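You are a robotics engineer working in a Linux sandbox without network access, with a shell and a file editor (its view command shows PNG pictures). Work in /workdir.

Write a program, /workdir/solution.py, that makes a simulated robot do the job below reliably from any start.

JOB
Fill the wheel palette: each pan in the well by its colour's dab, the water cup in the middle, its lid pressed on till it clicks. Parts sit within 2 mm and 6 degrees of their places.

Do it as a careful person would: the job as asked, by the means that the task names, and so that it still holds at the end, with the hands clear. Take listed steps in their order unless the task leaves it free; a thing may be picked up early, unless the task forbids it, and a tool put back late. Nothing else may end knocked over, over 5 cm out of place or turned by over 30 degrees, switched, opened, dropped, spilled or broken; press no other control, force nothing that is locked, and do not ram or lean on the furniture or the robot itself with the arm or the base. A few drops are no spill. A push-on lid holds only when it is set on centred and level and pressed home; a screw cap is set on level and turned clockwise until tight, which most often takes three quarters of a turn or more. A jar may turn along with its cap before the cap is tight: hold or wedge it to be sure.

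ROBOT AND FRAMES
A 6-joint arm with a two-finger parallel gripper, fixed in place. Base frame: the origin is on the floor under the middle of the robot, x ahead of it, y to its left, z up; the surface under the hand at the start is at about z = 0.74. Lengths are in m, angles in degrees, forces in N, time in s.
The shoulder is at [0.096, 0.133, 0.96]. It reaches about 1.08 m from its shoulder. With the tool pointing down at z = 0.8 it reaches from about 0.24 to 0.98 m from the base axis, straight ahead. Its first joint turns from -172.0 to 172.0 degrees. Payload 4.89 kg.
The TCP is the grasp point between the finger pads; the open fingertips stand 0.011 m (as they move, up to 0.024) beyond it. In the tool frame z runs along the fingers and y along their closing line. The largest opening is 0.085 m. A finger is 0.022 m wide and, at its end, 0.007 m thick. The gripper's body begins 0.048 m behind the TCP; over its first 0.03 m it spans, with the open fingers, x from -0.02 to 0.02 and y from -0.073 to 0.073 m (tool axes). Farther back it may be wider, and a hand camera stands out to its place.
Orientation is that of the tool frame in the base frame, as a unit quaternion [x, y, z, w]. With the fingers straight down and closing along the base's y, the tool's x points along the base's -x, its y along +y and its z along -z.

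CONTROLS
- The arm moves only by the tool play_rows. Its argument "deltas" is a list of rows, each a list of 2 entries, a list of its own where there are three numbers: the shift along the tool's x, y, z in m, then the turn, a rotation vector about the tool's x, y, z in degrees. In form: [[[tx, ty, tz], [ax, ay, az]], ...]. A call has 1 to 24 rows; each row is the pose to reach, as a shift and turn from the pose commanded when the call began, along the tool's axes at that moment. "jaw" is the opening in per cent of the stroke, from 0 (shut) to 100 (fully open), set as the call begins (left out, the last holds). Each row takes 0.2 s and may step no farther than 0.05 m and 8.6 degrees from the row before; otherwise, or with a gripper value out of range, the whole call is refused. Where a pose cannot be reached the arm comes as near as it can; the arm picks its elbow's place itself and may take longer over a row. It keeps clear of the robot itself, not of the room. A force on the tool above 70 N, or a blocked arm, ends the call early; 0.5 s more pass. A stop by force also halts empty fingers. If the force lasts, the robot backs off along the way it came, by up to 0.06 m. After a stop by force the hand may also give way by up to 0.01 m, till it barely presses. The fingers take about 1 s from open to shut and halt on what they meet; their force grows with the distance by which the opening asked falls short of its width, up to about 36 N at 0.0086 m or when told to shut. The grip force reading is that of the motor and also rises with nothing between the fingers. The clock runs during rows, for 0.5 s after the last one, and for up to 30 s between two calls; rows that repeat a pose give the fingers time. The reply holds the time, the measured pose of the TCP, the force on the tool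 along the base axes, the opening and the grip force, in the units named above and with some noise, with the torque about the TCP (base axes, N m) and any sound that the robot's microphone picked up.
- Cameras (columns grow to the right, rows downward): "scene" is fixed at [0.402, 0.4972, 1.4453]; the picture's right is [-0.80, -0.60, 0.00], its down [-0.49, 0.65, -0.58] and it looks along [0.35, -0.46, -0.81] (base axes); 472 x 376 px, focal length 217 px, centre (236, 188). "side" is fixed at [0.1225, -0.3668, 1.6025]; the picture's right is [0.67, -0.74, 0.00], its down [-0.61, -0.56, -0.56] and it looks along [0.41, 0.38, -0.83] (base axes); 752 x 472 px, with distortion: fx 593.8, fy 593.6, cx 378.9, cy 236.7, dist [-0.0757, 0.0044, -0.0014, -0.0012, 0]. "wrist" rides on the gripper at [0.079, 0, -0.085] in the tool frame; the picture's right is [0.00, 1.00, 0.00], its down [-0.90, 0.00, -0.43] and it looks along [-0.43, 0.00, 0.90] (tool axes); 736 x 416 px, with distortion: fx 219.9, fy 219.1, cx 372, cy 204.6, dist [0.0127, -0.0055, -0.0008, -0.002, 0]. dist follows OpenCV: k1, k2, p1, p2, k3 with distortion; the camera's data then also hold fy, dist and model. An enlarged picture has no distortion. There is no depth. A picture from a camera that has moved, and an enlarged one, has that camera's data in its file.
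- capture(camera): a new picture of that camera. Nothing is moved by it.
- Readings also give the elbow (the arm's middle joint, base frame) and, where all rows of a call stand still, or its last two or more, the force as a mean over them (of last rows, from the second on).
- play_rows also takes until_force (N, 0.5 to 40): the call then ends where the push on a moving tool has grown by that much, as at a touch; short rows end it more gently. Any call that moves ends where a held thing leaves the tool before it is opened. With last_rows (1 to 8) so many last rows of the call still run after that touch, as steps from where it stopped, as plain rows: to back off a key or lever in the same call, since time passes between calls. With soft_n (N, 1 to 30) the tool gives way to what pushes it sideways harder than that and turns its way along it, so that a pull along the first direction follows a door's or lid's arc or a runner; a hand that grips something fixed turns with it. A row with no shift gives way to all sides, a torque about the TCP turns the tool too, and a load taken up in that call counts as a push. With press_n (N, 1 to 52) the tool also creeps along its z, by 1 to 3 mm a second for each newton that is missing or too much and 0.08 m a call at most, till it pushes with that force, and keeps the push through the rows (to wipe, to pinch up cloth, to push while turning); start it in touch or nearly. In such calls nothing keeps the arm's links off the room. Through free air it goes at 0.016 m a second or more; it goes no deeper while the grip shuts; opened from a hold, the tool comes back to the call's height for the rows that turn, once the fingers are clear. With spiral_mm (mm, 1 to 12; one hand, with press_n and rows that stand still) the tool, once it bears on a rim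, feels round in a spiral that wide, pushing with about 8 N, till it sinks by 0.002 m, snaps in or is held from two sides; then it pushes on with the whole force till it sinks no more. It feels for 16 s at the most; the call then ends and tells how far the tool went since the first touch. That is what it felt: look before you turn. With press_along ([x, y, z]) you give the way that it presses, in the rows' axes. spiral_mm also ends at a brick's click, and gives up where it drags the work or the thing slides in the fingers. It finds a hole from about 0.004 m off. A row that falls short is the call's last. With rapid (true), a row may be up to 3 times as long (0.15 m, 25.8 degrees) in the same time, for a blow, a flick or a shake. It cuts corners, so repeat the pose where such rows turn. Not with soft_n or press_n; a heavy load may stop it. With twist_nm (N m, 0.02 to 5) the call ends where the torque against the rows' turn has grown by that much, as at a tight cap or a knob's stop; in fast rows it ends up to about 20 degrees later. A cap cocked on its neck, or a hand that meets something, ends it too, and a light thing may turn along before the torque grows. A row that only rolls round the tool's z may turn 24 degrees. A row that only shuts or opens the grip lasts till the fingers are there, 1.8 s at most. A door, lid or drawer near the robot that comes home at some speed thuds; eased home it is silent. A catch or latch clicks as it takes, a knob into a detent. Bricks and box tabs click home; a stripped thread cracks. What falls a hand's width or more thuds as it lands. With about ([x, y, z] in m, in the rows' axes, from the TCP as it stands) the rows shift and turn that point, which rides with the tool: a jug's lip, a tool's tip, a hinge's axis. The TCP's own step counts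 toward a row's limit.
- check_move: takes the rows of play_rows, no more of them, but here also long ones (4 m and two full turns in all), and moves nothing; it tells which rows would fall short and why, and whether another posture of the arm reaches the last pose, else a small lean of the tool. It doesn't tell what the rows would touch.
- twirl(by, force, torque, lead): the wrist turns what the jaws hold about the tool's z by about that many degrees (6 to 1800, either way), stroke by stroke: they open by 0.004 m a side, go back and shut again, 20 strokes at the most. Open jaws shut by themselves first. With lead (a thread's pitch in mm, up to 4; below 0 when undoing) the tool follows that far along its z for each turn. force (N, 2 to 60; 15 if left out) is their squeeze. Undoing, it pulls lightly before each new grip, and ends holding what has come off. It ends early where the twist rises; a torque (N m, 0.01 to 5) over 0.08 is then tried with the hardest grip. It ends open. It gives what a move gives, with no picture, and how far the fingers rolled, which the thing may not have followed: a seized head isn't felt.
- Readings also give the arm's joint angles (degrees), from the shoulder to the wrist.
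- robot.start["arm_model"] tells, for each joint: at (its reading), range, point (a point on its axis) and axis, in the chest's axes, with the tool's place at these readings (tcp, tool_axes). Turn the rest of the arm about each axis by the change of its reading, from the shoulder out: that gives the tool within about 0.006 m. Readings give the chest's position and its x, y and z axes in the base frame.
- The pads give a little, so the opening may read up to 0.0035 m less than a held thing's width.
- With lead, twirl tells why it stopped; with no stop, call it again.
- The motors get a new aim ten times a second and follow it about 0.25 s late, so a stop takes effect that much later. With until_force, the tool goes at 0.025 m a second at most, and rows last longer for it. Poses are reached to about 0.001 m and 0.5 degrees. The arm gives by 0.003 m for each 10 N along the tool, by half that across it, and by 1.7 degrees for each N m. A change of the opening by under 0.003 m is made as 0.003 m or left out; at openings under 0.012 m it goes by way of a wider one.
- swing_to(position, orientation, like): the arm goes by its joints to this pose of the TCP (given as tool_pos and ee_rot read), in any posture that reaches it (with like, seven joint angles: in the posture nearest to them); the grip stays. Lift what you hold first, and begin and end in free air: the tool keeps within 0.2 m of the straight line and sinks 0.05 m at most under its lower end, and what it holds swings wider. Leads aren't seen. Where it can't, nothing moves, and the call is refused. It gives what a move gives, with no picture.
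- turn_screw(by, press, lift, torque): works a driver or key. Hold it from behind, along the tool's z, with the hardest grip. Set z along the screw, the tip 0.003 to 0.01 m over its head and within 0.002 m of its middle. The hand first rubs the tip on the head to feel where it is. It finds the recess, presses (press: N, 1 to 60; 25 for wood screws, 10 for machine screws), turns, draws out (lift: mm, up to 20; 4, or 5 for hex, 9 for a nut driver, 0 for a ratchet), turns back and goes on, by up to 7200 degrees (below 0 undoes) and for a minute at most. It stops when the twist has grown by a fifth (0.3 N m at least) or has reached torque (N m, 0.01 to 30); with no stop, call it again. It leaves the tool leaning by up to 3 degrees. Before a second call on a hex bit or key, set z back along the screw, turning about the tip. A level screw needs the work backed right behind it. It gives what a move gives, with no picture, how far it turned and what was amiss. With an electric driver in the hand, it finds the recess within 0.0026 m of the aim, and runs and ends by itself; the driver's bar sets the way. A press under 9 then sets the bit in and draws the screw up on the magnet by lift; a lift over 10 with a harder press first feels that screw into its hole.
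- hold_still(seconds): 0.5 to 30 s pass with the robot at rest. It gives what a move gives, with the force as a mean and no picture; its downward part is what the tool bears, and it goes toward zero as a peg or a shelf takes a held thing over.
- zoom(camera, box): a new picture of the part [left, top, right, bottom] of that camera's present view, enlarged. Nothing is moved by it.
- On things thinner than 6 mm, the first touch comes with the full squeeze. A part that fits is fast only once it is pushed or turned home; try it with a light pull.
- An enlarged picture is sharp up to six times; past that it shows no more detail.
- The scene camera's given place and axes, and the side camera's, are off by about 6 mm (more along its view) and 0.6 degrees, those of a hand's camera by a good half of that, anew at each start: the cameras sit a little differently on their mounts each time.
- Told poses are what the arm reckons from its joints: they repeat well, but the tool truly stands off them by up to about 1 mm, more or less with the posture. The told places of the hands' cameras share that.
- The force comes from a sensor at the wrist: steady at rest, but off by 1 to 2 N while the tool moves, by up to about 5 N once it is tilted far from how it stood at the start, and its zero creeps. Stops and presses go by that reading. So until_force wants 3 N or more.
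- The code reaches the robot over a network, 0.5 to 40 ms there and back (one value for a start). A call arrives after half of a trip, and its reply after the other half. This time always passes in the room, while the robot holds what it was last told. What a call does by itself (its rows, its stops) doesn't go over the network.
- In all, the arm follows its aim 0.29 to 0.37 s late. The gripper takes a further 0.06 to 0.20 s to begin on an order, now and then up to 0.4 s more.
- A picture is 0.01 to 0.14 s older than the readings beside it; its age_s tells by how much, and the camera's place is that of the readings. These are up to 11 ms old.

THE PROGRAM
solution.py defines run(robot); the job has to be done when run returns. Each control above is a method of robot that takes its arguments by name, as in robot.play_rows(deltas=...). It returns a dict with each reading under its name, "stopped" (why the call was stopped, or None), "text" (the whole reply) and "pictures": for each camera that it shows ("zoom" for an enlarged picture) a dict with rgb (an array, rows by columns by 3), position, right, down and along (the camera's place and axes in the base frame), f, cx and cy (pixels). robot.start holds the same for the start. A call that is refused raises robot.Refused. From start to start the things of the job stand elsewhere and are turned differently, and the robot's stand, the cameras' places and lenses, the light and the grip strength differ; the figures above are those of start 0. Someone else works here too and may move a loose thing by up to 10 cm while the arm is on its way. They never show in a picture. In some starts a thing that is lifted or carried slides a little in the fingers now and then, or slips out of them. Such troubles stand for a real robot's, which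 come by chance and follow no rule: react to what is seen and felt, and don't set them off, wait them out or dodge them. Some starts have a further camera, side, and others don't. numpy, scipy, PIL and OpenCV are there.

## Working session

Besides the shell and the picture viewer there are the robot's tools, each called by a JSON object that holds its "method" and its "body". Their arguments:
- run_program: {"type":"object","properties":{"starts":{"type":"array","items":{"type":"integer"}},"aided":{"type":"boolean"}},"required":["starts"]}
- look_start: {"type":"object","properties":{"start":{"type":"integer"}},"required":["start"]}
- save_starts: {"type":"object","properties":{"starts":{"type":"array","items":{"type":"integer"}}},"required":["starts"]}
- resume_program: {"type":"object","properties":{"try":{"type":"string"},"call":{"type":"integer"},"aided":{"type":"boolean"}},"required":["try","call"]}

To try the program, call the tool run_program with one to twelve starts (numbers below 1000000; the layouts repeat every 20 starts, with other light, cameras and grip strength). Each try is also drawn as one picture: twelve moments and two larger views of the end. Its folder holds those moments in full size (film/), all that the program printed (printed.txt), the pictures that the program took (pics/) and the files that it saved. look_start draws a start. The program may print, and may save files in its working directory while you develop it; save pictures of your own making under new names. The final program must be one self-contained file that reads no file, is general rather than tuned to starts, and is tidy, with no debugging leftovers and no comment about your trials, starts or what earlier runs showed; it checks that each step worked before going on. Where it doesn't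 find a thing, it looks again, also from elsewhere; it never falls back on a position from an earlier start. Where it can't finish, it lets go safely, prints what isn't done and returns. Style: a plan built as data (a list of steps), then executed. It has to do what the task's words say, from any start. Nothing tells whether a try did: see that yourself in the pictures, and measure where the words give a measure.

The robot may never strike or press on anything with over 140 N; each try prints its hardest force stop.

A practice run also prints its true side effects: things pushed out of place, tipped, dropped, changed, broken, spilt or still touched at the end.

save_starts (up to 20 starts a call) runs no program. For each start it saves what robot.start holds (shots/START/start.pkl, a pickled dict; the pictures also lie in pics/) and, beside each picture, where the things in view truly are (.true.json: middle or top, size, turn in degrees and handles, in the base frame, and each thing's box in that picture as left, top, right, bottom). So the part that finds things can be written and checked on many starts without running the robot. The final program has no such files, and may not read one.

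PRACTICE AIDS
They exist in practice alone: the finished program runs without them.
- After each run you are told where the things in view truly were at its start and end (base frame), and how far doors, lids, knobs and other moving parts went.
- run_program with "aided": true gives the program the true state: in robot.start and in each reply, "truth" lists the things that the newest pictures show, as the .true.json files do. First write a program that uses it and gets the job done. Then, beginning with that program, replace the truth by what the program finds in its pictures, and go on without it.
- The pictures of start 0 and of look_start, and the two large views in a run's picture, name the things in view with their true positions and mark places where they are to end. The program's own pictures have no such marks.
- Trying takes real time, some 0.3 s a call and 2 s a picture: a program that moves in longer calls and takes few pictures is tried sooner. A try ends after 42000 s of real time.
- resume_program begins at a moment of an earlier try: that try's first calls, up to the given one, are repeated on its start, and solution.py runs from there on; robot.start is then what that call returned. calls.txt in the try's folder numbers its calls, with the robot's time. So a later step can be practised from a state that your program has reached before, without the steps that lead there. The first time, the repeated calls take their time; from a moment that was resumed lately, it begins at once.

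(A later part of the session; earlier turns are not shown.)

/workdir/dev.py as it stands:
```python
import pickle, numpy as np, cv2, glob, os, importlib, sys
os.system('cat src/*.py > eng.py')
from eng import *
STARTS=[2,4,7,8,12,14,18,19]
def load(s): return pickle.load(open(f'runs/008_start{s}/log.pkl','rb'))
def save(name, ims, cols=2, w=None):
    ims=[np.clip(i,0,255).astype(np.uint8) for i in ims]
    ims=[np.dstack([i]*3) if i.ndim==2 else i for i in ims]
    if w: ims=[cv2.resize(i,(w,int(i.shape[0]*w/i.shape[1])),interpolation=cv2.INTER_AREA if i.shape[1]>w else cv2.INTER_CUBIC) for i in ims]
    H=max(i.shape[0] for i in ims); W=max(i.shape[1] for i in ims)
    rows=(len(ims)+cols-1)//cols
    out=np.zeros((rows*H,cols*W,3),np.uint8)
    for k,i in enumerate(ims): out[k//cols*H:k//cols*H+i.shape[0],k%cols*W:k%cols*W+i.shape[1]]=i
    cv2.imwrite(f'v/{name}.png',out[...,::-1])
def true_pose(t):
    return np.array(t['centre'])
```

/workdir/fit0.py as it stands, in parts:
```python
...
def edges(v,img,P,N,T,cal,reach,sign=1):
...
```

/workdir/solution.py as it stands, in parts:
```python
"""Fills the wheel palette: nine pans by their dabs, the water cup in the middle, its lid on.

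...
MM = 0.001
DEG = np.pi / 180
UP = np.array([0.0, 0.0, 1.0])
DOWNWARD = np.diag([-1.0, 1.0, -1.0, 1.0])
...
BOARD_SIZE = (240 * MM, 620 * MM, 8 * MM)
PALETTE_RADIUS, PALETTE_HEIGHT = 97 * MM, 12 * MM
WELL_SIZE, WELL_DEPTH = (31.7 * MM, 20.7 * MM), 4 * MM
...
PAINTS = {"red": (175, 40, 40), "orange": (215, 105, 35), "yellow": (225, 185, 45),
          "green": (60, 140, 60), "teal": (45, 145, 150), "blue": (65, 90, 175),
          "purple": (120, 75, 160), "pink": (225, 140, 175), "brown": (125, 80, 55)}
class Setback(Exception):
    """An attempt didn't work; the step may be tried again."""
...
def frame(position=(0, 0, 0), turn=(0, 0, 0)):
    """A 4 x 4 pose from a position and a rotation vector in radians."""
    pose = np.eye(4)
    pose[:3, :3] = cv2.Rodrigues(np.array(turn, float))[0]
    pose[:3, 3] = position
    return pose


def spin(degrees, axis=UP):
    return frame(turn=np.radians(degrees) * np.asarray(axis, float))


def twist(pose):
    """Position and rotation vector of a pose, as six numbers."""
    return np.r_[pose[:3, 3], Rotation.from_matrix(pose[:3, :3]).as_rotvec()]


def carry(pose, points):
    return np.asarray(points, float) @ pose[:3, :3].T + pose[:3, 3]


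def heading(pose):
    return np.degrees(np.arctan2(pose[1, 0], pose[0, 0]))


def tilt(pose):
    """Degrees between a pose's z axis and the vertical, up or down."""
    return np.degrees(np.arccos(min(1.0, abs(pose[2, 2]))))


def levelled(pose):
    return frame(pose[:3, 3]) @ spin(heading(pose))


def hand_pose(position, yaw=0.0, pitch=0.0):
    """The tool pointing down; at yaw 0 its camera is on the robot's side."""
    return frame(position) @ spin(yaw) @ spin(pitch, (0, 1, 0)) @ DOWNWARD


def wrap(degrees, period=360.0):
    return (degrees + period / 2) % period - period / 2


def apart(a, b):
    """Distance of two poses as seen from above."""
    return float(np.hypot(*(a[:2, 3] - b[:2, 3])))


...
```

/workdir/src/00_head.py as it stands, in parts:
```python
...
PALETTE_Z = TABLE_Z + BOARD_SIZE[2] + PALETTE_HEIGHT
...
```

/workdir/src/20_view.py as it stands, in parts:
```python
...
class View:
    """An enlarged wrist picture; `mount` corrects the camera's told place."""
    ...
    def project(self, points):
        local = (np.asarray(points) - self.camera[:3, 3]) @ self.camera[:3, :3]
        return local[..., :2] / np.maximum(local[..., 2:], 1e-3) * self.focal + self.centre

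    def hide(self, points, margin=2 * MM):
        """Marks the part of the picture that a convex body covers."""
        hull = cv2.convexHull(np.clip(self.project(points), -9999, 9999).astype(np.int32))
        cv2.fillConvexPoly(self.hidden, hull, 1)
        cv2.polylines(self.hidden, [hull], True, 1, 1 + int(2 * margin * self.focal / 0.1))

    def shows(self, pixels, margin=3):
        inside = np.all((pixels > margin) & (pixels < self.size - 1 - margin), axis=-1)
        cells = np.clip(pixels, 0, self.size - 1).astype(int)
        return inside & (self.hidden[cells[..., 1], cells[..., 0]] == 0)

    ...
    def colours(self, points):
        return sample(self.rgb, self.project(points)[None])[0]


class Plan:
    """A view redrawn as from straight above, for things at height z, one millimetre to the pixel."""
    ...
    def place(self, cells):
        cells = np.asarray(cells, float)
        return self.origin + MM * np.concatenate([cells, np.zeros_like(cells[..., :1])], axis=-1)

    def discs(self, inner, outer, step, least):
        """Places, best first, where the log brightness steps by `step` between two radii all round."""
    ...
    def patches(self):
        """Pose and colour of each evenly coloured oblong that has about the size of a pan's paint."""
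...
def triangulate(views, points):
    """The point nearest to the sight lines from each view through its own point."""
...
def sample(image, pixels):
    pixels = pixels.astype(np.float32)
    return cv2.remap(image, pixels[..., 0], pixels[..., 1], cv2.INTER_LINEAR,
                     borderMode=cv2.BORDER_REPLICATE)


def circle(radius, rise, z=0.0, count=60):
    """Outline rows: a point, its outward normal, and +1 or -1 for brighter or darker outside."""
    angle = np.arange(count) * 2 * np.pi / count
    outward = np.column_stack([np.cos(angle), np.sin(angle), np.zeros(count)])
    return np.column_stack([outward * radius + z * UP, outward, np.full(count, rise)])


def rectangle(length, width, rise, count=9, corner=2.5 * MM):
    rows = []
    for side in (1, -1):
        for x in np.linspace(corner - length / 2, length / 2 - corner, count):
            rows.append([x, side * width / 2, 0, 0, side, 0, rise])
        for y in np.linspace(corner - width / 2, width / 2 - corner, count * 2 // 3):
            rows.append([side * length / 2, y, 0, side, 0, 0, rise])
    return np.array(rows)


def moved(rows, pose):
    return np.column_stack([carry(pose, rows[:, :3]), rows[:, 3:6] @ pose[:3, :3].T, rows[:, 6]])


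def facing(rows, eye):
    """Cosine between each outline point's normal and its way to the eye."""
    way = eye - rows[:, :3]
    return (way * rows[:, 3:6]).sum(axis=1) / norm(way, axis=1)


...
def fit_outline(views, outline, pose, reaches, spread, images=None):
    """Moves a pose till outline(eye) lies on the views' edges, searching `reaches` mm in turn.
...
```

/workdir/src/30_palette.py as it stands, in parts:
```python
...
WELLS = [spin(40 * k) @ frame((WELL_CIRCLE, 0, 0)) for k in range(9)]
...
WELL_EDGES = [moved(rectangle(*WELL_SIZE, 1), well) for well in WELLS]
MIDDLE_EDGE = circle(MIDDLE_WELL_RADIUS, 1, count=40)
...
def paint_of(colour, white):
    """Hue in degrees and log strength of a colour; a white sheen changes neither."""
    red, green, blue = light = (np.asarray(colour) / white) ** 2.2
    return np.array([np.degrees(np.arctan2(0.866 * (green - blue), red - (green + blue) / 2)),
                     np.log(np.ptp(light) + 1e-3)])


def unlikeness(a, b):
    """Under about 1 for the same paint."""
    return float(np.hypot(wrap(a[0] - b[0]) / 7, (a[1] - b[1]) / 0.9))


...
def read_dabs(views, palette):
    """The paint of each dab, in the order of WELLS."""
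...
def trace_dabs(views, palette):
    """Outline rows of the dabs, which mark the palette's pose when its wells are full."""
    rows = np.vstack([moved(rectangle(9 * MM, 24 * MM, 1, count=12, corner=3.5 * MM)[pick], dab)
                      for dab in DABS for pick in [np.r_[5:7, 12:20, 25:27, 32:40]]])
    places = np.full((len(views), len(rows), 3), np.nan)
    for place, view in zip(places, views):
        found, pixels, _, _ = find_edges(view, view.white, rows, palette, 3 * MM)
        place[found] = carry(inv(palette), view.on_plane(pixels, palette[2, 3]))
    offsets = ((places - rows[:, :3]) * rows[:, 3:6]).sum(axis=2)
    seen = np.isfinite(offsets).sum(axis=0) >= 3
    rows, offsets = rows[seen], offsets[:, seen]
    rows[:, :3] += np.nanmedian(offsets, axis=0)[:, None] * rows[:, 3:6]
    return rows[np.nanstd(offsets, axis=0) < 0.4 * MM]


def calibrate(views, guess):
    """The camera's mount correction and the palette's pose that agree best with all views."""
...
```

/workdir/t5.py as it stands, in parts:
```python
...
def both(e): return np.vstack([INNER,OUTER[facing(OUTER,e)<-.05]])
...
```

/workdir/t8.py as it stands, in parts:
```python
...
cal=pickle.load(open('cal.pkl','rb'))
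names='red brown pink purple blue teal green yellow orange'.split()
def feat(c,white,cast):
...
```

View /workdir/v/a.png

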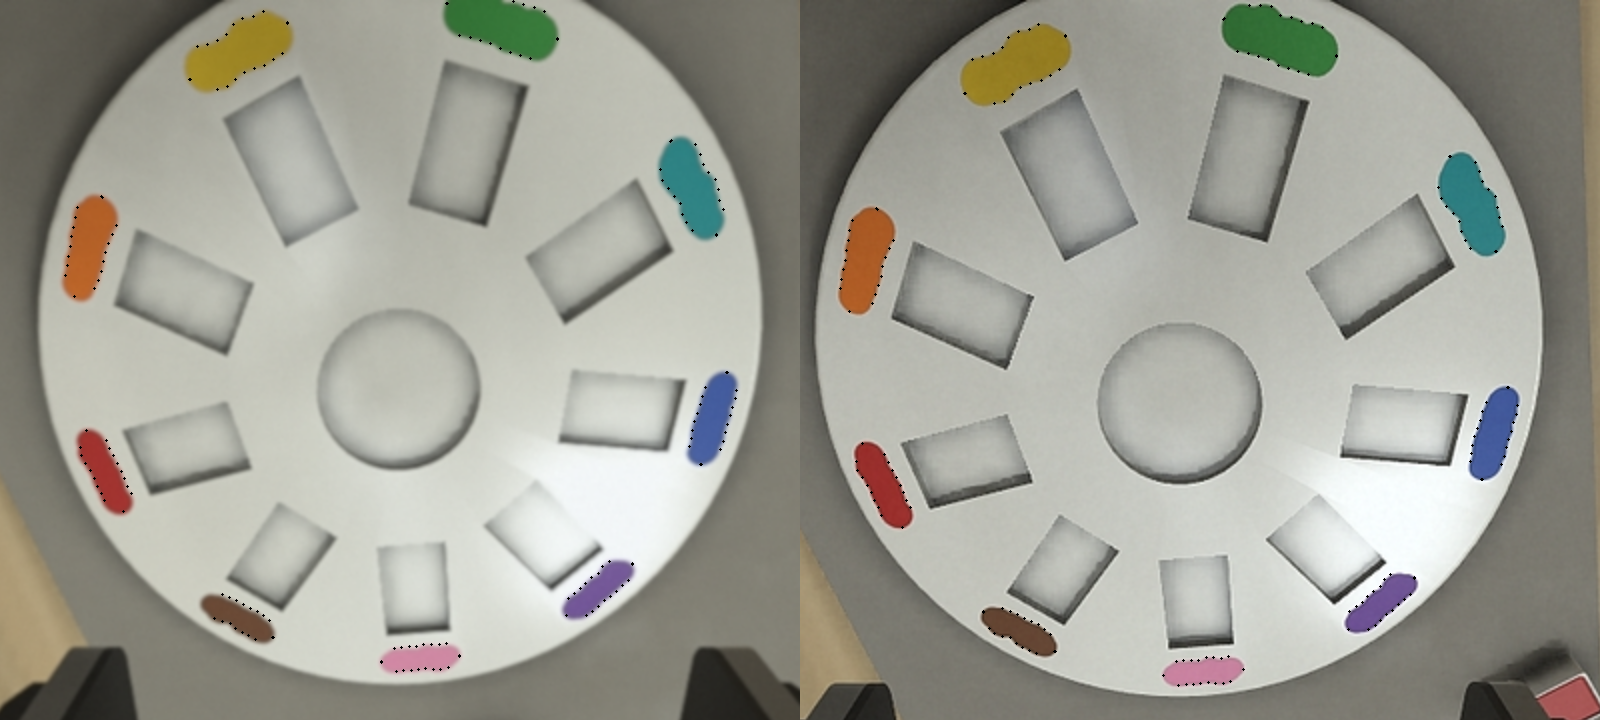

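```bash
cd /workdir; python3 - <<'EOF'
s=open('src/30_palette.py').read()
s=s.replace('''    rows = np.vstack([moved(rectangle(9 * MM, 24 * MM, 1, count=12, corner=3.5 * MM)[pick], dab)
                      for dab in DABS for pick in [np.r_[5:7, 12:20, 25:27, 32:40]]])
''','''    rows = np.vstack([moved(rectangle(24 * MM, 9 * MM, 1, corner=3.5 * MM), dab @ spin(90)) for dab in DABS])
''')
open('src/30_palette.py','w').write(s)
s=open('src/20_view.py').read()
s=s.replace('''def rectangle(length, width, rise, count=9, corner=2.5 * MM):
    rows = []
    for side in (1, -1):
        for x in np.linspace(corner - length / 2, length / 2 - corner, count):
            rows.append([x, side * width / 2, 0, 0, side, 0, rise])
        for y in np.linspace(corner - width / 2, width / 2 - corner, count * 2 // 3):
''','''def rectangle(length, width, rise, corner=2.5 * MM):
    rows = []
    for side in (1, -1):
        for x in np.linspace(corner - length / 2, length / 2 - corner, round(length / (3 * MM))):
            rows.append([x, side * width / 2, 0, 0, side, 0, rise])
        for y in np.linspace(corner - width / 2, width / 2 - corner, round(width / (3 * MM))):
''')
open('src/20_view.py','w').write(s)
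EOF
cat > src/35_parts.py <<'EOF'
# ---------------------------------------------------------------- the parts

@dataclass(frozen=True)
class Shape:
    """A box or an upright cylinder below its origin."""
    size: tuple
    round: bool = False
    grip_depth: float = 0.0
    outline: Callable = None

    def rim(self, z):
        if self.round:
            return circle(self.size[0] / 2, 0, z, count=16)[:, :3]
        return np.array(list(product((-0.5, 0, 0.5), (-0.5, 0, 0.5), [0]))) * self.size + z * UP

    def foot(self):
        return self.rim(-self.size[2])

    def hull(self):
        return np.vstack([self.rim(0), self.foot()])

    def distance(self, pose, points):
        """From the surface to the nearest of the points; below zero if one is inside."""
        local = np.abs(carry(inv(pose), points) + self.size[2] / 2 * UP)
        if self.round:
            local = np.column_stack([np.hypot(local[:, 0], local[:, 1]), np.zeros(len(local)), local[:, 2]])
        beyond = local - np.array(self.size) / 2
        return float((norm(np.maximum(beyond, 0), axis=1) + np.minimum(beyond.max(axis=1), 0)).min())


PAINT_EDGE = rectangle(28.5 * MM, 17.5 * MM, 1)
PAN_INSIDE, PAN_OUTSIDE = rectangle(29 * MM, 18 * MM, 1), rectangle(31 * MM, 20 * MM, -1)
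CUP_INSIDE = circle(19 * MM, 1)
LID_TOP, LID_FOOT = circle(25 * MM, 1, -0.5 * MM), circle(25 * MM, 1, -12 * MM)


def pan_outline(eye):
    return np.vstack([PAN_INSIDE[facing(PAN_INSIDE, eye) > -0.15], PAN_OUTSIDE[facing(PAN_OUTSIDE, eye) < -0.05]])


def lid_outline(eye):
    return np.vstack([LID_TOP[facing(LID_TOP, eye) < 0], LID_FOOT[facing(LID_FOOT, eye) > 0]])


PAN = Shape((31 * MM, 20 * MM, 12 * MM), False, 6.5 * MM, pan_outline)
CUP = Shape((44 * MM, 44 * MM, 40 * MM), True, 22 * MM, lambda eye: CUP_INSIDE)
LID = Shape((50 * MM, 50 * MM, 12 * MM), True, 8 * MM, lid_outline)
SHAPES = {**{paint: PAN for paint in PAINTS}, "cup": CUP, "lid": LID}
LID_THICKNESS = 2 * MM

TABLE = Shape((3.0, 3.0, 0.5))
BOARD = Shape(BOARD_SIZE)
PALETTE = Shape((2 * PALETTE_RADIUS, 2 * PALETTE_RADIUS, PALETTE_HEIGHT), True)
LEAFLET = Shape((0.66, 0.6, 0.1))
LEAFLET_BY_BOARD = frame((0.14, 0, -BOARD_SIZE[2])) @ spin(-54, (0, 1, 0))


def sight_pans(view, palette, paints):
    """The best match in a view for each paint: {paint: (unlikeness, rough pose)}."""
    best = {}
    for pose, colour in Plan(view, palette[2, 3]).patches():
        if min(apart(pose, palette @ dab) for dab in DABS) < 6 * MM:
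            continue
        across = PAN_INSIDE[:, None, :3] + PAN_INSIDE[:, None, 3:6] * np.linspace(-2.5, 3, 12)[:, None] * MM
        rim = sample(view.white, view.project(carry(pose, across))).max(axis=1)
        paint = paint_of(colour, 1.08 * np.percentile(rim, 70))
        cost, name = min((unlikeness(paint, dab), name) for name, dab in paints.items())
        if cost < best.get(name, (1.4,))[0]:
            best[name] = (cost, pose)
    return best


def sight_disc(view, heights, inner, outer, step, least):
    found = [disc for z in heights for disc in Plan(view, z).discs(inner, outer, step, least)]
    return frame(max(found, key=lambda disc: disc[1])[0]) if found else None


def sight_parts(view, palette, paints):
    """Rough poses of the parts that a view shows."""
    z = palette[2, 3]
    found = {name: pose for name, (_, pose) in sight_pans(view, palette, paints).items()}
    found["cup"] = sight_disc(view, (z + 24 * MM, z + 34 * MM), 16.5 * MM, 20.5 * MM, 0.35, 0.68)
    found["lid"] = sight_disc(view, (z - 5 * MM, z + 12 * MM, z + 34 * MM), 21 * MM, 32 * MM, 0.55, 0.6)
    return {name: pose for name, pose in found.items() if pose is not None}


def fit_part(shape, views, guess):
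    """The exact pose of a part in two close views, and the share of its outline that they bear out."""
    if shape is PAN:
        middle = carry(guess, rectangle(12 * MM, 6 * MM, 0)[:, :3])
        images = [np.minimum(150 * norm(np.log((view.rgb + 20) / (np.median(view.colours(middle), axis=0) + 20)),
                                        axis=2), 90) for view in views]
        guess, _ = fit_outline(views, lambda eye: PAINT_EDGE, guess, (6, 4, 3, 2, 1), (8, 8, 8, 20, 20, 15), images)
        return fit_outline(views, shape.outline, guess, (1, 0.6, 0.4), (3, 3, 3, 10, 10, 5))
    return fit_outline(views, shape.outline, guess, (6, 4, 3, 2, 1, 0.6), (8, 8, 8, 15, 15, 0.01))


EOF
cat > src/40_arm.py <<'EOF'
# ---------------------------------------------------------------- the arm and its camera

STROKE = 85 * MM
CAMERA_ON_TOOL = frame((0.079, 0, -0.085)) @ spin(-25.5, (0, 1, 0)) @ spin(90)
ROWS_PER_CALL = 24
HAND_BODY = MM * np.array([*product((-20, 0, 20), np.linspace(-73, 73, 9), (-48, -78)),
                           *product((60, 80, 100), (-30, 0, 30), [-70]),
                           *product((-50, 0, 50), (-50, 0, 50), (-110, -160, -220))])


def fingertip(opening):
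    """How far the fingertips stand beyond the TCP at an opening."""
    return MM * np.interp(opening / MM, [0, 18, 30, 42, 51, 62, 74, 85],
                          [23.7, 23.9, 23.2, 21.8, 20.4, 18.2, 14.8, 10.6])


def finger(opening, side):
    """Points on a finger's surface, in the tool frame; it thickens towards its root."""
    tip = fingertip(opening)
    return np.array([[x, side * (opening / 2 + out * (7 * MM + 0.55 * max(0, rise - 8 * MM))), tip - rise]
                     for rise in MM * np.array([0, 4, 8, 14, 20, 28, 36, 48, 60])
                     for x in MM * np.linspace(-11, 11, 5) for out in (0, 1)])


def back(pose, distance):
    """A tool pose drawn back along the fingers."""
    return pose @ frame((0, 0, -distance))


class Arm:
    """Moves in base-frame poses, and keeps track of the commanded pose that rows start from."""

    def __init__(self, robot):
        self.robot = robot
        self.lens = robot.start["pictures"]["wrist"]
        self.mount = np.eye(4)
        self.clicks = 0
        self.read(robot.start)
        self.aim = self.pose

    def read(self, reply):
        self.pose = frame(reply["tool_pos"], Rotation.from_quat(reply["ee_rot"]).as_rotvec())
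        self.opening = reply["grip_width"]
        self.force = np.array(reply.get("mean force", reply["wrist_force"]))
        self.moment = np.array(reply["moment"])
        self.stopped = reply["stopped"]
        self.clicks += any(sound in str(reply.get("heard", "")) for sound in ("snap", "click"))

    def rows(self, poses):
        steps = [twist(inv(self.aim) @ pose) for pose in poses]
        return [[step[:3].tolist(), np.degrees(step[3:]).tolist()] for step in steps]

    def move(self, *goals, step=35 * MM, opening=None, pressing=False, **options):
        """Goes through the goals in straight lines. Returns False if something ended the move."""
        poses, start = [], self.aim
        for goal in goals:
            way = twist(inv(start) @ goal)
            count = int(max(1, np.ceil(norm(way[:3]) / step), np.ceil(norm(way[3:]) / (8 * DEG))))
            poses += [start @ frame(way[:3] * k / count, way[3:] * k / count) for k in range(1, count + 1)]
            start = goal
        poses += [start] * (3 if pressing else 2)
        if opening is not None:
            options["jaw"] = float(np.clip(100 * opening / STROKE, 0, 100))
        for first in range(0, len(poses), ROWS_PER_CALL):
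            part = poses[first:first + ROWS_PER_CALL]
            self.read(self.robot.play_rows(deltas=self.rows(part), **options))
            if self.stopped or (not pressing and norm(self.pose[:3, 3] - part[-1][:3, 3]) > 6 * MM):
                self.aim = self.pose
                return False
            drift = (0 if pressing else 0.4) * twist(inv(part[-1]) @ self.pose)
            self.aim = part[-1] @ frame(drift[:3], drift[3:])
        return True

    def set_jaws(self, opening):
        self.read(self.robot.play_rows(deltas=self.rows([self.aim] * 5),
                                       jaw=float(np.clip(100 * opening / STROKE, 0, 100))))

    def travel(self, goal, height, **options):
        """Rises to a height, crosses, and comes down on the goal."""
        height = max(height, goal[2, 3])
        here, above = self.aim.copy(), goal.copy()
        here[2, 3], above[2, 3] = max(height, here[2, 3]), height
        goals = [pose for pose, end in ((here, self.aim), (above, goal)) if pose[2, 3] > end[2, 3] + MM]
        if abs(heading(goal @ DOWNWARD) - heading(self.aim @ DOWNWARD)) > 150:
            halfway = (here[:3, 3] + above[:3, 3]) / 2
            goals.insert(int(here[2, 3] > self.aim[2, 3] + MM), hand_pose(halfway))
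        return self.move(*goals, goal, **options)

    def home_in(self, goal, probes, tolerance):
        """Comes down on a goal again and again, till points on the tool stand true sideways."""
        for attempt in range(10):
            self.move(back(goal, 3 * MM), goal, step=3 * MM)
            error = norm((carry(self.pose, probes) - carry(goal, probes))[:, :2], axis=1).max()
            if error < tolerance * (1 + attempt / 6):
                break
        return error

    def reaches(self, goal):
        return "fall short" not in self.robot.check_move(deltas=self.rows([goal]))["text"]

    def look(self, point, magnify, mask=True):
        """An enlarged wrist picture with a point in its middle."""
        local = carry(inv(self.pose @ CAMERA_ON_TOOL @ self.mount), point)
        middle = np.array([self.lens["cx"], self.lens["cy"]]) + self.lens["f"] * local[:2] / local[2]
        return self.zoom(middle, magnify, mask)

    def look_ahead(self):
        """The widest enlarged picture that stays clear of the open fingers."""
        return self.zoom((self.lens["cx"], 0), 1.8)

    def zoom(self, middle, magnify, mask=True):
        size = np.array(np.shape(self.lens["rgb"])[1::-1])
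        half = size / 2 / magnify
        middle = np.clip(middle, half, size - half)
        reply = self.robot.zoom(camera="wrist", box=np.r_[middle - half, middle + half].tolist())
        view = View(reply["pictures"]["zoom"], self.mount)
        for side in (1, -1) if mask else ():
            view.hide(carry(self.pose, finger(self.opening, side)))
        return view


EOF
cat > src/50_job.py <<'EOF'
# ---------------------------------------------------------------- the job

LOOKOUT_Z = 1.05
LOOKOUTS = [(0.69, 0.03), (0.58, 0.03), (0.79, 0.03), (0.66, 0.22), (0.66, -0.18), (0.8, 0.2), (0.8, -0.16), (0.46, 0.03)]
SURVEY = [(-0.02, 0.21), (-0.02, -0.21), (0.06, 0.22), (0.06, 0), (0.06, -0.22), (-0.02, -0.4),
          (-0.14, -0.24), (-0.14, 0), (-0.14, 0.24), (-0.02, 0.38)]
CALIBRATION = [(0, 0, 0), (75, 0, 0), (0, -20, 0.05), (-75, 0, 0), (0, 15, -0.05)]
CLEAR_Z = PALETTE_Z + 0.05
MOST_YAW = 120
SQUEEZE = 9 * MM
NUDGES = MM * np.array([(0, 0), (0, 0), (0.4, 0), (-0.4, 0), (0, 0.4), (0, -0.4), (0.8, 0), (-0.8, 0),
                        (0.5, 0.5), (-0.5, -0.5), (0.5, -0.5), (-0.5, 0.5)])


@dataclass
class Hold:
    """A part between the fingers: its pose in the tool frame and its width there."""
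    name: str
    pose: np.ndarray
    width: float
    room: float


class Job:
    """What is known of the scene, and the steps that change it."""

    def __init__(self, robot):
        self.arm = Arm(robot)
        self.palette = self.board = self.dab_edges = self.hold = None
        self.paints, self.seats = {}, {}
        self.places, self.seated = {}, {}

    # ---- looking

    def spot_palette(self):
        """Looks from place to place; yields each view of the palette with its rough pose."""
        first = [] if self.palette is None else [self.palette[:2, 3] - (0.01, 0)]
        for x, y in first + LOOKOUTS:
            self.arm.travel(hand_pose((x, y, LOOKOUT_Z)), LOOKOUT_Z)
            view = self.arm.look_ahead()
            rough = spot_palette(view)
            if rough is not None:
                yield view, rough

    def study_palette(self):
        """Finds the palette, calibrates the camera on it and reads which paint each well is for."""
        _, rough = next(self.spot_palette(), (None, None))
        if rough is None:
            raise Setback("the palette isn't in sight")
        views = []
        for yaw, pitch, aside in CALIBRATION:
            self.arm.travel(hand_pose(rough[:3, 3], yaw, pitch) @ frame((-0.02, aside, -0.12)), CLEAR_Z + 0.05)
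            views.append(self.arm.look(rough[:3, 3], 1.7))
        self.arm.mount, self.palette = calibrate(views, rough)
        self.board = frame(self.palette[:3, 3] + (5 * MM, 0, -PALETTE_HEIGHT))
        self.dab_edges = trace_dabs(views, self.palette)
        dabs = read_dabs(views, self.palette)
        costs = [[unlikeness(paint_of(colour, 225), dab) for dab in dabs] for colour in PAINTS.values()]
        for name, well in zip(PAINTS, linear_sum_assignment(costs)[1]):
            self.paints[name] = dabs[well]
            self.seats[name] = WELLS[well] @ frame((PAN.size[2] - WELL_DEPTH) * UP)
        self.seats["cup"] = frame((CUP.size[2] - WELL_DEPTH) * UP)
        self.seats["lid"] = self.seats["cup"] @ frame(LID_THICKNESS * UP)

    def marks(self):
        """The palette's outline rows that no seated part covers."""
        covered = [self.seats[name][:2, 3] for name in self.seated]
        return np.vstack([self.dab_edges] + [edges for edges in WELL_EDGES + [MIDDLE_EDGE] if all(
            norm(edges[:, :2].mean(axis=0) - middle) > 5 * MM for middle in covered)])

    def track_palette(self, view, guess=None):
        """Renews the palette's pose from a view; False if it isn't about where it was."""
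        marks = self.marks()
        for name in self.seated:
            view.hide(carry(self.where(name), SHAPES[name].hull()), MM)
        pose, share = fit_outline([view], lambda eye: marks, self.palette if guess is None else guess,
                                  (4, 2.5, 1.5, 1, 0.6), (4, 4, 1, 0.2, 0.2, 3))
        note("track", twist(inv(self.palette) @ pose), share)
        if share > 0.6:
            self.palette = pose
        return share > 0.6

    def refind_palette(self):
        """Finds a palette that has been moved; its dabs tell which way round it stands."""
        for view, rough in self.spot_palette():
            dabs = read_dabs([view], rough)
            wells = {name: round(heading(self.seats[name]) / 40) for name in PAINTS}
            turn = min(range(9), key=lambda k: sum(
                unlikeness(self.paints[name], dabs[(well + k) % 9]) for name, well in wells.items()))
            rough[2, 3] = self.palette[2, 3]
            if self.track_palette(view, rough @ spin(40 * turn)):
                return
        raise Setback("the palette isn't in sight")

    def where(self, name):
        return self.palette @ self.seated[name] if name in self.seated else self.places.get(name)

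    def notice(self, view):
        """Notes where a view shows the loose parts, unless a better pose is known."""
        seen = sight_parts(view, self.palette, self.paints)
        for name, pose in seen.items():
            if name not in self.places or apart(pose, self.places[name]) > 10 * MM:
                self.places[name] = pose
        return seen

    def look_round(self, stations):
        for offset in stations:
            self.arm.travel(hand_pose((*self.board[:2, 3] + offset, LOOKOUT_Z)), CLEAR_Z + 0.1, opening=STROKE)
            yield self.notice(self.arm.look_ahead())

    def survey(self):
        """Looks over both halves of the board."""
        list(self.look_round(SURVEY[:2]))

    def measure(self, name, guess):
        """The exact pose of a part near a guess, from two close views; None if it isn't there."""
        shape = SHAPES[name]
        yaw = 0 if shape.round else wrap(heading(guess), 180)
        for _ in range(3):
            above = hand_pose((*guess[:2, 3], max(CLEAR_Z + 0.02, guess[2, 3] + 0.06)), yaw)
            views, sightings = [], []
            for aside in (0.045, -0.045):
                self.arm.travel(above @ frame((-0.02, aside, 0)), CLEAR_Z + 0.02, opening=STROKE)
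                views.append(self.arm.look(guess[:3, 3], 2.6 if shape.round else 3.4))
                sightings.append(sight_parts(views[-1], self.palette, self.paints).get(name))
            seen = [pose for pose in sightings if pose is not None]
            if seen:
                start = seen[0].copy()
                if len(seen) == 2:
                    start[:3, 3] = triangulate(views, [pose[:3, 3] for pose in seen])
                pose, share = fit_part(shape, views, start)
                note("measure", name, len(seen), twist(pose), share, "dz", (pose[2, 3] - self.palette[2, 3]) / MM, tilt(pose))
                if share > 0.6 and -15 * MM < pose[2, 3] - self.palette[2, 3] < 60 * MM:
                    return pose
            guess = self.notice(self.arm.look(guess[:3, 3], 1.4)).get(name)
            if guess is None:
                return None
            yaw = wrap(yaw + 60, 180)
        return None

    def find(self, name):
        """Measures a part where it was last seen, or else looks for it from place to place."""
        pose = self.measure(name, self.places[name]) if name in self.places else None
        if pose is None:
            self.places.pop(name, None)
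            for seen in self.look_round(SURVEY):
                pose = self.measure(name, seen[name]) if name in seen else None
                if pose is not None:
                    break
            else:
                raise Setback("it isn't in sight")
        self.places[name] = pose
        return pose

    # ---- choosing grips

    def room_for(self, points, ignore, sunk=False):
        """The least distance from the points to the things about, and to what they lie on."""
        things = [(SHAPES[name], self.where(name)) for name in SHAPES if name not in ignore]
        things.append((LEAFLET, self.board @ LEAFLET_BY_BOARD))
        floors = [(TABLE, self.board @ frame(-BOARD_SIZE[2] * UP)), (BOARD, self.board), (PALETTE, self.palette)]
        return min([shape.distance(pose, points) for shape, pose in things if pose is not None]
                   + [shape.distance(pose, points) + 2 * MM for shape, pose in floors if not sunk])

    def room_for_hand(self, tool, openings, ignore, sunk=False):
        hand = np.vstack([HAND_BODY] + [finger(opening, side) for opening in openings for side in (1, -1)])
        return self.room_for(carry(tool, hand), ignore, sunk)

    def grips(self, name, pose):
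        """Ways to take a part, best first: (merit, tool pose, width, room a side for the fingers)."""
        shape, options = SHAPES[name], []
        turns = np.arange(0, 360, 15 if shape.round else 90)
        for turn, room, shift, less in product(turns, (7, 4, 2), [0] if shape.round else (0, 4, -4), (0, 0.3)):
            crosswise = not shape.round and turn % 180 != 0
            width = shape.size[0 if crosswise else 1]
            height = fingertip(width) - shape.grip_depth * (1 - less)
            tool = pose @ spin(turn) @ frame((shift * MM, 0, height)) @ DOWNWARD
            yaw = abs(heading(tool @ DOWNWARD))
            if yaw <= MOST_YAW:
                free = self.room_for_hand(tool, (width + 2 * room * MM, width), [name]) / MM
                merit = (min(free, 6) + 2 * min(free, 2) + 0.4 * room - 0.4 * abs(shift) - 5 * less
                         - 2.5 * crosswise - yaw / 100 + 20 * tool[2, 0])
                if free > 0:
                    options.append((merit, tool, width, room * MM))
        return sorted(options, key=lambda option: -option[0])

    def hand_for(self, target):
        """The tool pose that brings the held part to a target, turned the handiest way."""
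        turns = np.arange(0, 360, 10 if SHAPES[self.hold.name].round else 180)
        tools = [target @ spin(turn) @ inv(self.hold.pose) for turn in turns]
        openings = (self.hold.width + 6 * MM,)
        return max(tools, key=lambda tool: min(self.room_for_hand(tool, openings, [self.hold.name, "cup"], True), 3 * MM)
                   / MM - abs(heading(tool @ DOWNWARD)) / 30)

    # ---- handling

    def pick(self, name):
        arm, shape = self.arm, SHAPES[name]
        pose = self.find(name)
        if tilt(pose) < 3:
            pose = levelled(pose)
        self.notice(arm.look(pose[:3, 3], 1.4))
        self.places[name] = pose
        for merit, tool, width, room in self.grips(name, pose)[:40]:
            if arm.reaches(tool):
                break
        else:
            raise Setback("there is no room to take it")
        note("grip", name, merit, heading(tool @ DOWNWARD), width, room)
        arm.travel(back(tool, shape.grip_depth + 22 * MM), CLEAR_Z + 0.02, opening=width + 2 * room)
        view = arm.look(pose[:3, 3], 3)
        now, share = fit_outline([view], shape.outline, pose, (2, 1, 0.6), (2, 2, 0.01, 0.01, 0.01, 2))
        note("confirm", twist(inv(pose) @ now), share)
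        if share < 0.5 or apart(now, pose) > 2 * MM:
            raise Setback("it has been moved")
        tool = now @ inv(pose) @ tool
        arm.move(back(tool, shape.grip_depth + 5 * MM))
        if not arm.move(tool, step=3 * MM, until_force=5):
            raise Setback("the fingers met something")
        arm.set_jaws(width - SQUEEZE)
        held = twist(inv(arm.pose) @ now @ inv(now) @ tool)
        held = frame((held[0], 0, held[2]), (0, held[4], 0)) @ inv(tool) @ now
        self.hold = Hold(name, held, width, room)
        note("held", arm.opening, twist(inv(arm.pose) @ tool))
        self.check_hold()
        del self.places[name]
        arm.move(back(arm.aim, 12 * MM), step=6 * MM)

    def check_hold(self):
        if abs(self.arm.opening - self.hold.width) > 3.6 * MM:
            if self.arm.opening < self.hold.width:
                self.places[self.hold.name] = levelled(self.arm.pose @ self.hold.pose)
                self.places[self.hold.name][2, 3] = self.palette[2, 3]
            self.let_go()
            raise Setback("it isn't between the fingers")

    def let_go(self):
        self.arm.set_jaws(max(self.arm.opening, self.hold.width) + 2 * min(self.hold.room, 4 * MM))
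        self.arm.move(back(self.arm.aim, SHAPES[self.hold.name].grip_depth + 8 * MM), step=6 * MM)
        self.hold = None

    def carry_to(self, tool):
        """Takes the held part to a tool pose, clear of everything on the board."""
        below = carry(self.hold.pose, SHAPES[self.hold.name].foot())[:, 2].max()
        arrived = self.arm.travel(tool, CLEAR_Z - 5 * MM + below, step=25 * MM)
        self.check_hold()
        if not arrived:
            raise Setback("the arm didn't get there")

    def see_hold(self, top=None):
        """Where the held part is in the tool frame, given its height; and how sure that is."""
        arm, shape = self.arm, SHAPES[self.hold.name]
        pose = arm.pose @ self.hold.pose
        if top is not None:
            pose[2, 3] = top
        view = arm.look(pose[:3, 3], 3 if shape.round else 5, mask=False)
        outline = shape.outline if shape.round else lambda eye: PAN_INSIDE[facing(PAN_INSIDE, eye) > -0.3]
        now, share = fit_outline([view], outline, pose, (2, 1, 0.6, 0.4), (2, 0.7, 0.01, 0.01, 0.01, 0.5))
        note("in hand", twist(inv(self.hold.pose) @ inv(arm.pose) @ now), share)
        return inv(arm.pose) @ now, share

    def see_palette(self):
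        """Renews the palette's pose with a part in the hand."""
        view = self.arm.look(self.palette[:3, 3], 1.5)
        view.hide(carry(self.arm.pose @ self.hold.pose, SHAPES[self.hold.name].hull()))
        return self.track_palette(view)

    def hover(self, seat, lift):
        """Brings the held part over its seat, and makes sure of both."""
        self.carry_to(back(self.hand_for(self.palette @ seat), lift))
        if not self.see_palette():
            raise Setback("the palette has been moved")
        pose, share = self.see_hold()
        if share < 0.45 or norm(pose[:3, 3] - self.hold.pose[:3, 3]) > 1.5 * MM:
            raise Setback("it has slid in the fingers")
        self.hold.pose = pose

    def lower_into_well(self, seat):
        """Feels the held part into its well; where it meets the rim it is lifted and tried beside."""
        arm, shape = self.arm, SHAPES[self.hold.name]
        for nudge in NUDGES:
            home = self.hand_for(self.palette @ seat) @ frame((*nudge, 0))
            error = arm.home_in(back(home, WELL_DEPTH + 1.2 * MM), carry(self.hold.pose, shape.foot()), 0.25 * MM)
            self.check_hold()
            free, calm = arm.force, arm.moment
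            arm.move(back(arm.aim, -2.8 * MM), step=MM, pressing=True, until_force=8)
            note("probe", nudge / MM, "err", error / MM, "off", twist(inv(home) @ arm.pose), "F", arm.pose[:3, :3].T @ (arm.force - free), "M", arm.pose[:3, :3].T @ (arm.moment - calm))
            if arm.force[2] - free[2] < 2 and not arm.stopped:
                arm.move(back(arm.aim, -3.6 * MM), step=MM, pressing=True, until_force=8)
                note("bottom", twist(inv(home) @ arm.pose), "F", arm.force - free)
                return
            if self.see_palette():
                pose, share = self.see_hold(self.palette[2, 3] + shape.size[2])
                if share > 0.45 and norm(pose[:3, 3] - self.hold.pose[:3, 3]) < 3 * MM:
                    self.hold.pose = pose
            arm.move(back(arm.aim, 4 * MM))
        raise Setback("it won't go into its well")

    def put_down(self):
        """Sets the held part on a free spot of the board."""
        name, shape = self.hold.name, SHAPES[self.hold.name]
        ring = circle(0.035, 0, 6 * MM, count=16)[:, :3]
        spots = [self.board @ frame((x, y, 0)) for x in np.linspace(-0.085, 0.06, 8) for y in np.linspace(-0.27, 0.27, 28)]
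        spot = max(spots, key=lambda spot: min(self.room_for(carry(spot, np.vstack([ring, 0.5 * ring])), [name], True),
                                               apart(spot, self.palette) - PALETTE_RADIUS - 0.035, 0.025)
                   - 0.02 * apart(spot, self.arm.pose))
        target = spot @ frame(shape.size[2] * UP) @ spin(heading(self.hold.pose @ DOWNWARD))
        tool = self.hand_for(target)
        self.carry_to(back(tool, 12 * MM))
        self.arm.move(back(tool, -3 * MM), step=1.5 * MM, until_force=4)
        self.places[name] = target
        self.let_go()

    def recover(self):
        """After a setback: empties the hand, lifts it clear and makes sure of the palette."""
        if self.hold is not None:
            try:
                self.put_down()
            except Setback:
                pass
        if self.hold is None and self.arm.pose[2, 3] < CLEAR_Z:
            self.arm.move(back(self.arm.aim, 25 * MM), step=10 * MM)
        if self.palette is not None and self.hold is None:
            self.refind_palette()

    def confirm_seat(self, name):
        """Measures a part at its seat, and counts it as seated if it lies there."""
        seat = self.palette @ self.seats[name]
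        self.seated.pop(name, None)
        pose = self.measure(name, seat)
        if pose is None:
            raise Setback("it isn't at its place")
        self.places[name] = pose
        turned = 0 if SHAPES[name].round else abs(wrap(heading(pose) - heading(seat), 180))
        note("seat", name, twist(inv(seat) @ pose), tilt(pose))
        if apart(pose, seat) > 1.6 * MM or pose[2, 3] - seat[2, 3] > 1.4 * MM or max(tilt(pose), turned) > 3.5:
            raise Setback("it doesn't sit in its place")
        self.seated[name] = self.seats[name]

    # ---- the steps

    def fill_well(self, name):
        self.pick(name)
        self.hover(self.seats[name], 22 * MM)
        self.lower_into_well(self.seats[name])
        self.let_go()
        self.confirm_seat(name)

    def fit_lid(self, name):
        arm = self.arm
        self.pick(name)
        self.hover(self.seats[name], 30 * MM)
        home = self.hand_for(self.palette @ self.seats[name])
        arm.home_in(back(home, 13 * MM), carry(self.hold.pose, LID.foot()), 0.4 * MM)
        self.check_hold()
        arm.move(back(home, -2 * MM), step=1.5 * MM, until_force=6)
        note("lid on", twist(inv(home) @ arm.pose), arm.force, arm.clicks)
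        self.let_go()
        self.press_lid(name)
        self.confirm_seat(name)

    def press_lid(self, name):
        """Pushes on the lid's middle with shut fingers, harder and harder, till it is home."""
        arm = self.arm
        home = hand_pose(carry(self.palette @ self.seats[name], fingertip(0) * UP))
        arm.move(back(home, 25 * MM))
        arm.set_jaws(0)
        arm.home_in(back(home, 14 * MM), np.zeros((1, 3)), 0.6 * MM)
        free, clicks = arm.force, arm.clicks
        arm.move(back(home, -2 * MM), step=2 * MM, until_force=4)
        for _ in range(14):
            arm.move(back(arm.aim, -2 * MM), step=MM, pressing=True)
            push, height = arm.force[2] - free[2], arm.pose[2, 3] - home[2, 3]
            note("press", twist(inv(home) @ arm.pose), arm.force - free, arm.clicks)
            if push > 55 or (push > 20 and arm.clicks > clicks and height < MM):
                break
        arm.move(back(home, 25 * MM), step=8 * MM)

    def withdraw(self):
        self.arm.travel(hand_pose((*self.palette[:2, 3] - (0.01, 0), LOOKOUT_Z)), LOOKOUT_Z, opening=STROKE)


EOF
cat > src/60_plan.py <<'EOF'
# ---------------------------------------------------------------- the plan

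@dataclass(frozen=True)
class Step:
    title: str
    action: Callable
    part: str = None
    needs: tuple = ()


PLAN = [
    Step("study the palette", Job.study_palette),
    Step("look over the board", Job.survey),
    *[Step(f"put the {paint} pan in its well", Job.fill_well, paint) for paint in PAINTS],
    Step("put the water cup in the middle", Job.fill_well, "cup"),
    Step("press the lid on the cup", Job.fit_lid, "lid", needs=("cup",)),
    Step("take the hand away", Job.withdraw),
]


def attempt(job, step, tries=4):
    for _ in range(tries):
        try:
            step.action(job, *[step.part] * (step.part is not None))
            return True
        except Setback as setback:
            print(f"{step.title}: {setback}")
            try:
                job.recover()
            except Setback as again:
                print(again)
    return False


def run(robot):
    job = Job(robot)
    for step in PLAN:
        note("STEP", step.title)
        if not attempt(job, step):
            print("not done:", step.title)
EOF
cat > src/90_dev.py <<'EOF'


NOTES = []


def note(*items):
    out = []
    for item in items:
        if isinstance(item, np.ndarray) and item.shape == (6,):
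            item = item * [1e3, 1e3, 1e3, 57.3, 57.3, 57.3]
        if isinstance(item, np.ndarray):
            item = "[" + " ".join(f"{v:.2f}" for v in item) + "]"
        out.append(f"{item:.3f}" if isinstance(item, float) else str(item))
    NOTES.append(" ".join(out))


plain_run = run


def run(robot):
    import pickle, traceback
    pics = []

    class Spy:
        def __getattr__(self, name):
            thing = getattr(robot, name)
            if name not in ("zoom", "play_rows"):
                return thing

            def call(**k):
                reply = thing(**k)
                if name == "zoom":
                    p = dict(reply["pictures"]["zoom"])
                    p["rgb"] = cv2.imencode(".jpg", np.asarray(p["rgb"], np.uint8), [cv2.IMWRITE_JPEG_QUALITY, 97])[1]
                    pics.append(p)
                    note("  pic", len(pics) - 1, "t", reply.get("t"))
                elif reply["stopped"] or "heard" in reply["text"]:
                    note("  STOP", reply["stopped"], reply.get("heard"), "t", reply.get("t"), reply["tool_pos"], reply["wrist_force"], reply["grip_width"])
                return reply
            return call

    global print
    shout = print
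    def print(*a):
        note("PRINT", *a); shout(*a)
    init = Job.__init__
    jobs = []
    def keep(self, r):
        init(self, r); jobs.append(self)
    Job.__init__ = keep
    try:
        plain_run(Spy())
    except Exception:
        print(traceback.format_exc()[-900:])
    open("notes.txt", "w").write("\n".join(NOTES) + "\n")
    j = jobs[0]
    pickle.dump(dict(pics=pics, mount=j.arm.mount, palette=j.palette, paints=j.paints, seats=j.seats, dabs=j.dab_edges), open("log.pkl", "wb"))
EOF
cat src/*.py > solution.py; python3 -c "import solution"; python3 - <<'EOF'
import pickle
L=pickle.load(open('/workdir/runs/005_start0/log.pkl','rb')); print(L['lidin'].keys())
EOF
cat > t10.py <<'EOF'
from dev import *
import time
np.set_printoptions(suppress=True,linewidth=200,precision=2)
cal=pickle.load(open('cal.pkl','rb')); names='red brown pink purple blue teal green yellow orange'.split()
for s in STARTS:
    L=load(s); m,p=cal[s]; T=L['survey1']['truth']; T={n.split()[0].replace('cup','lid').replace('water','cup'):t for n,t in T.items()}
    paints=dict(zip(names,read_dabs([View(L[f'cal{i}']['pic'],m) for i in range(5)],p)))
    t=time.time(); bad=[]; res=[]
    for k in L:
        if k.startswith('cal'): continue
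        seen=sight_parts(View(L[k]['pic'],m),p,paints)
        for n,q in seen.items():
            if norm(q[:2,3]-T[n]['centre'][:2])>.015: bad.append((k,n,((q[:2,3]-p[:2,3])*1000).round()))
        own=k.split()[0].replace('cup','lid').replace('water','cup')
        if '/' in k and own not in seen: bad.append((k,'MISSED'))
    for n,key in (('cup','water cup'),('lid','cup lid')):
        V=[View(L[f'{key}/{i}']['pic'],m) for i in (0,1)]; S=[sight_parts(v,p,paints).get(n) for v in V]
        if any(x is None for x in S): continue
        q,sh=fit_part(SHAPES[n],V,frame(triangulate(V,[x[:3,3] for x in S])))
        res.append((n,(q[:3,3]-q[:3,2]*SHAPES[n].size[2]/2-T[n]['centre'])*1000,round(tilt(q),1),T[n]['tilt'],round(sh,2)))
    print(s,round(time.time()-t,1),bad,res)
EOF
python3 t10.py | sed 's/np.float64//g;s/array//g'
```

```text
dict_keys(['stopped', 'text', '3.00 times; it has an f, cx and cy of its own', 'truth', 'pictures', 'tool_pos', 'ee_rot', 'grip_width'])
2 3.6 [('over', 'lid', ([  38., -226.])), ('orange watercolour pan/0', 'yellow', ([-127., -208.]))] [('cup', ([ 0.01,  0.08, -0.48]), (1.4), 0, (0.68)), ('lid', ([ 0.37,  0.15, -0.15]), (3.0), 0, (0.61))]
4 3.6 [] [('cup', ([-0.4 , -1.24,  0.65]), (0.7), 0, (0.57)), ('lid', ([-0.9 , -1.07,  1.2 ]), (3.8), 0, (0.52))]
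7 3.3 [('over', 'yellow', ([-116.,   45.])), ('survey1', 'lid', ([  23., -290.])), ('pink watercolour pan/1', 'yellow', ([-119.,  234.]))] [('cup', ([-0.33, -0.44,  1.71]), (0.6), 0, (1.0)), ('lid', ([-0.36, -0.49,  1.88]), (0.2), 0, (0.87))]
8 3.4 [('survey1', 'yellow', ([-122., -186.])), ('survey1', 'lid', ([  -3., -294.])), ('pink watercolour pan/1', 'yellow', ([-119.,  197.]))] [('cup', ([-0.58,  0.43,  1.04]), (0.6), 0, (1.0)), ('lid', ([-0.48,  0.55,  1.08]), (0.4), 0, (0.84))]
12 3.6 [('over', 'lid', ([  74., -218.])), ('survey1', 'lid', ([  64., -235.])), ('brown watercolour pan/1', 'blue', ([170., 151.])), ('pink watercolour pan/1', 'yellow', ([-120.,  199.]))] [('cup', ([0.05, 0.43, 0.6 ]), (0.4), 0, (0.99)), ('lid', ([-0.18,  0.35,  1.09]), (0.3), 0, (0.88))]
14 3.6 [('cup lid/0', 'yellow', ([ 194., -270.])), ('cup lid/0', 'cup', ([ 104., -277.])), ('cup lid/1', 'yellow', ([ 113., -318.])), ('cup lid/1', 'cup', ([ 105., -296.]))] [('cup', ([-0.2 ,  0.29, -0.93]), (0.8), 0, (1.0)), ('lid', ([-0.13,  0.54, -0.54]), (1.2), 0, (0.85))]
18 3.2 [('cup lid/1', 'cup', ([  74., -313.])), ('blue watercolour pan/1', 'yellow', ([-123.,  270.]))] [('cup', ([-0.8 ,  0.31, -1.69]), (0.2), 0, (1.0)), ('lid', ([-1.27,  0.46, -1.48]), (11.2), 12, (0.83))]
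19 3.6 [] [('cup', ([0.03, 0.36, 0.53]), (1.1), 0, (0.98)), ('lid', ([0.31, 0.56, 0.1 ]), (1.0), 0, (0.81))]
```

```bash
cd /workdir; python3 - <<'EOF'
s=open('src/35_parts.py').read()
a=s.index('def sight_pans'); b=s.index('def fit_part')
s=s[:a]+'''def sight_pans(view, z, palette, paints):
    """The rough pose of the best match in a view for each paint."""
    best = {}
    for pose, colour in Plan(view, z).patches():
        if min(apart(pose, palette @ dab) for dab in DABS) < 6 * MM:
            continue
        across = PAN_INSIDE[:, None, :3] + PAN_INSIDE[:, None, 3:6] * np.linspace(-2.5, 3, 12)[:, None] * MM
        white = np.percentile(sample(view.white, view.project(carry(pose, across))).max(axis=1), 70)
        paint = paint_of(colour, 1.08 * white)
        cost, name = min((unlikeness(paint, dab), name) for name, dab in paints.items())
        if white > 1.17 * colour.min() and cost < best.get(name, (1.4,))[0]:
            best[name] = (cost, pose)
    return {name: pose for name, (_, pose) in best.items()}


def sight_round(view, z, name):
    """The rough pose of the cup (a white ring round a grey hollow) or of the lid (a black disc)."""
    inner, outer, step, least = (16.5 * MM, 20.5 * MM, 0.35, 0.68) if name == "cup" else (21 * MM, 32 * MM, 0.5, 0.58)
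    for place, _ in Plan(view, z).discs(inner, outer, step, least):
        inside = np.vstack([circle(inner * part, 0)[:, :3] for part in (0.6, 0.9)])
        shade = (np.percentile(view.colours(place + inside).mean(axis=1), 90)
                 / np.median(view.colours(place + circle(outer, 0)[:, :3]).mean(axis=1)))
        DEBUG.append((name, place, shade, _))
        if True:
            return {name: frame(place)}
    return {}


'''+s[b:]
open('src/35_parts.py','w').write(s)
EOF
cat > t10.py <<'EOF'
from dev import *
import eng; eng.DEBUG=[]
np.set_printoptions(suppress=True,linewidth=200,precision=2)
cal=pickle.load(open('cal.pkl','rb')); names='red brown pink purple blue teal green yellow orange'.split()
R={}
for s in STARTS:
    L=load(s); m,p=cal[s]; T=L['survey1']['truth']; T={n.split()[0].replace('cup','lid').replace('water','cup'):t for n,t in T.items()}
    paints=dict(zip(names,read_dabs([View(L[f'cal{i}']['pic'],m) for i in range(5)],p)))
    bad=[]
    for k in L:
        if k.startswith('cal'): continue
        v=View(L[k]['pic'],m); z=p[2,3]; eng.DEBUG.clear()
        seen={**sight_pans(v,z,p,paints),**sight_round(v,z+.028,'cup'),**sight_round(v,z-.004,'lid')}
        for n,pl,sh,vo in eng.DEBUG: R.setdefault((n,norm(pl[:2]-T[n]['centre'][:2])<.015),[]).append((sh,vo))
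        for n,q in seen.items():
            if norm(q[:2,3]-T[n]['centre'][:2])>.015: bad.append((k,n,((q[:2,3]-p[:2,3])*1000).round()))
        own=k.split()[0].replace('cup','lid').replace('water','cup')
        if '/' in k and own not in seen: bad.append((k,'MISSED'))
    print(s,bad)
L=pickle.load(open('runs/005_start0/log.pkl','rb'))
for k in ('cupafter','lidafter'):
    for n,z in (('cup',.796),('lid',.756),('lid',.798)):
        eng.DEBUG.clear(); sight_round(View(L[k]['pictures']['zoom'],np.eye(4)),z,n); print(k,n,z,eng.DEBUG)
for k,r in R.items(): print(k,len(r),np.min(r,0),np.max(r,0))
EOF
python3 t10.py | sed 's/np.float64//g;s/array//g'
```

```text
2 []
4 []
7 [('over', 'yellow', ([-116.,   45.])), ('pink watercolour pan/1', 'yellow', ([-119.,  234.]))]
8 [('pink watercolour pan/1', 'yellow', ([-119.,  197.]))]
12 [('brown watercolour pan/1', 'blue', ([170., 151.])), ('pink watercolour pan/1', 'yellow', ([-120.,  199.]))]
14 [('cup lid/0', 'yellow', ([ 194., -270.])), ('cup lid/1', 'yellow', ([ 113., -318.]))]
18 [('blue watercolour pan/1', 'yellow', ([-123.,  270.]))]
19 []
cupafter cup 0.796 [('cup', ([0.58, 0.02, 0.8 ]), np.float32(0.5663189), 0.9618231058120728)]
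cupafter lid 0.756 [('lid', ([0.61, 0.02, 0.76]), np.float32(0.56631595), 0.701234757900238)]
cupafter lid 0.798 [('lid', ([0.58, 0.01, 0.8 ]), np.float32(0.8843668), 0.5865005254745483)]
lidafter cup 0.796 []
lidafter lid 0.756 [('lid', ([0.62, 0.03, 0.76]), np.float32(0.51208144), 0.5833919644355774)]
lidafter lid 0.798 [('lid', ([0.58, 0.02, 0.8 ]), np.float32(0.26454663), 0.9287799596786499)]
('cup', np.True_) 30 [0.4  0.93] [0.63 0.99]
('lid', np.True_) 34 [0.39 0.65] [0.72 0.97]
```

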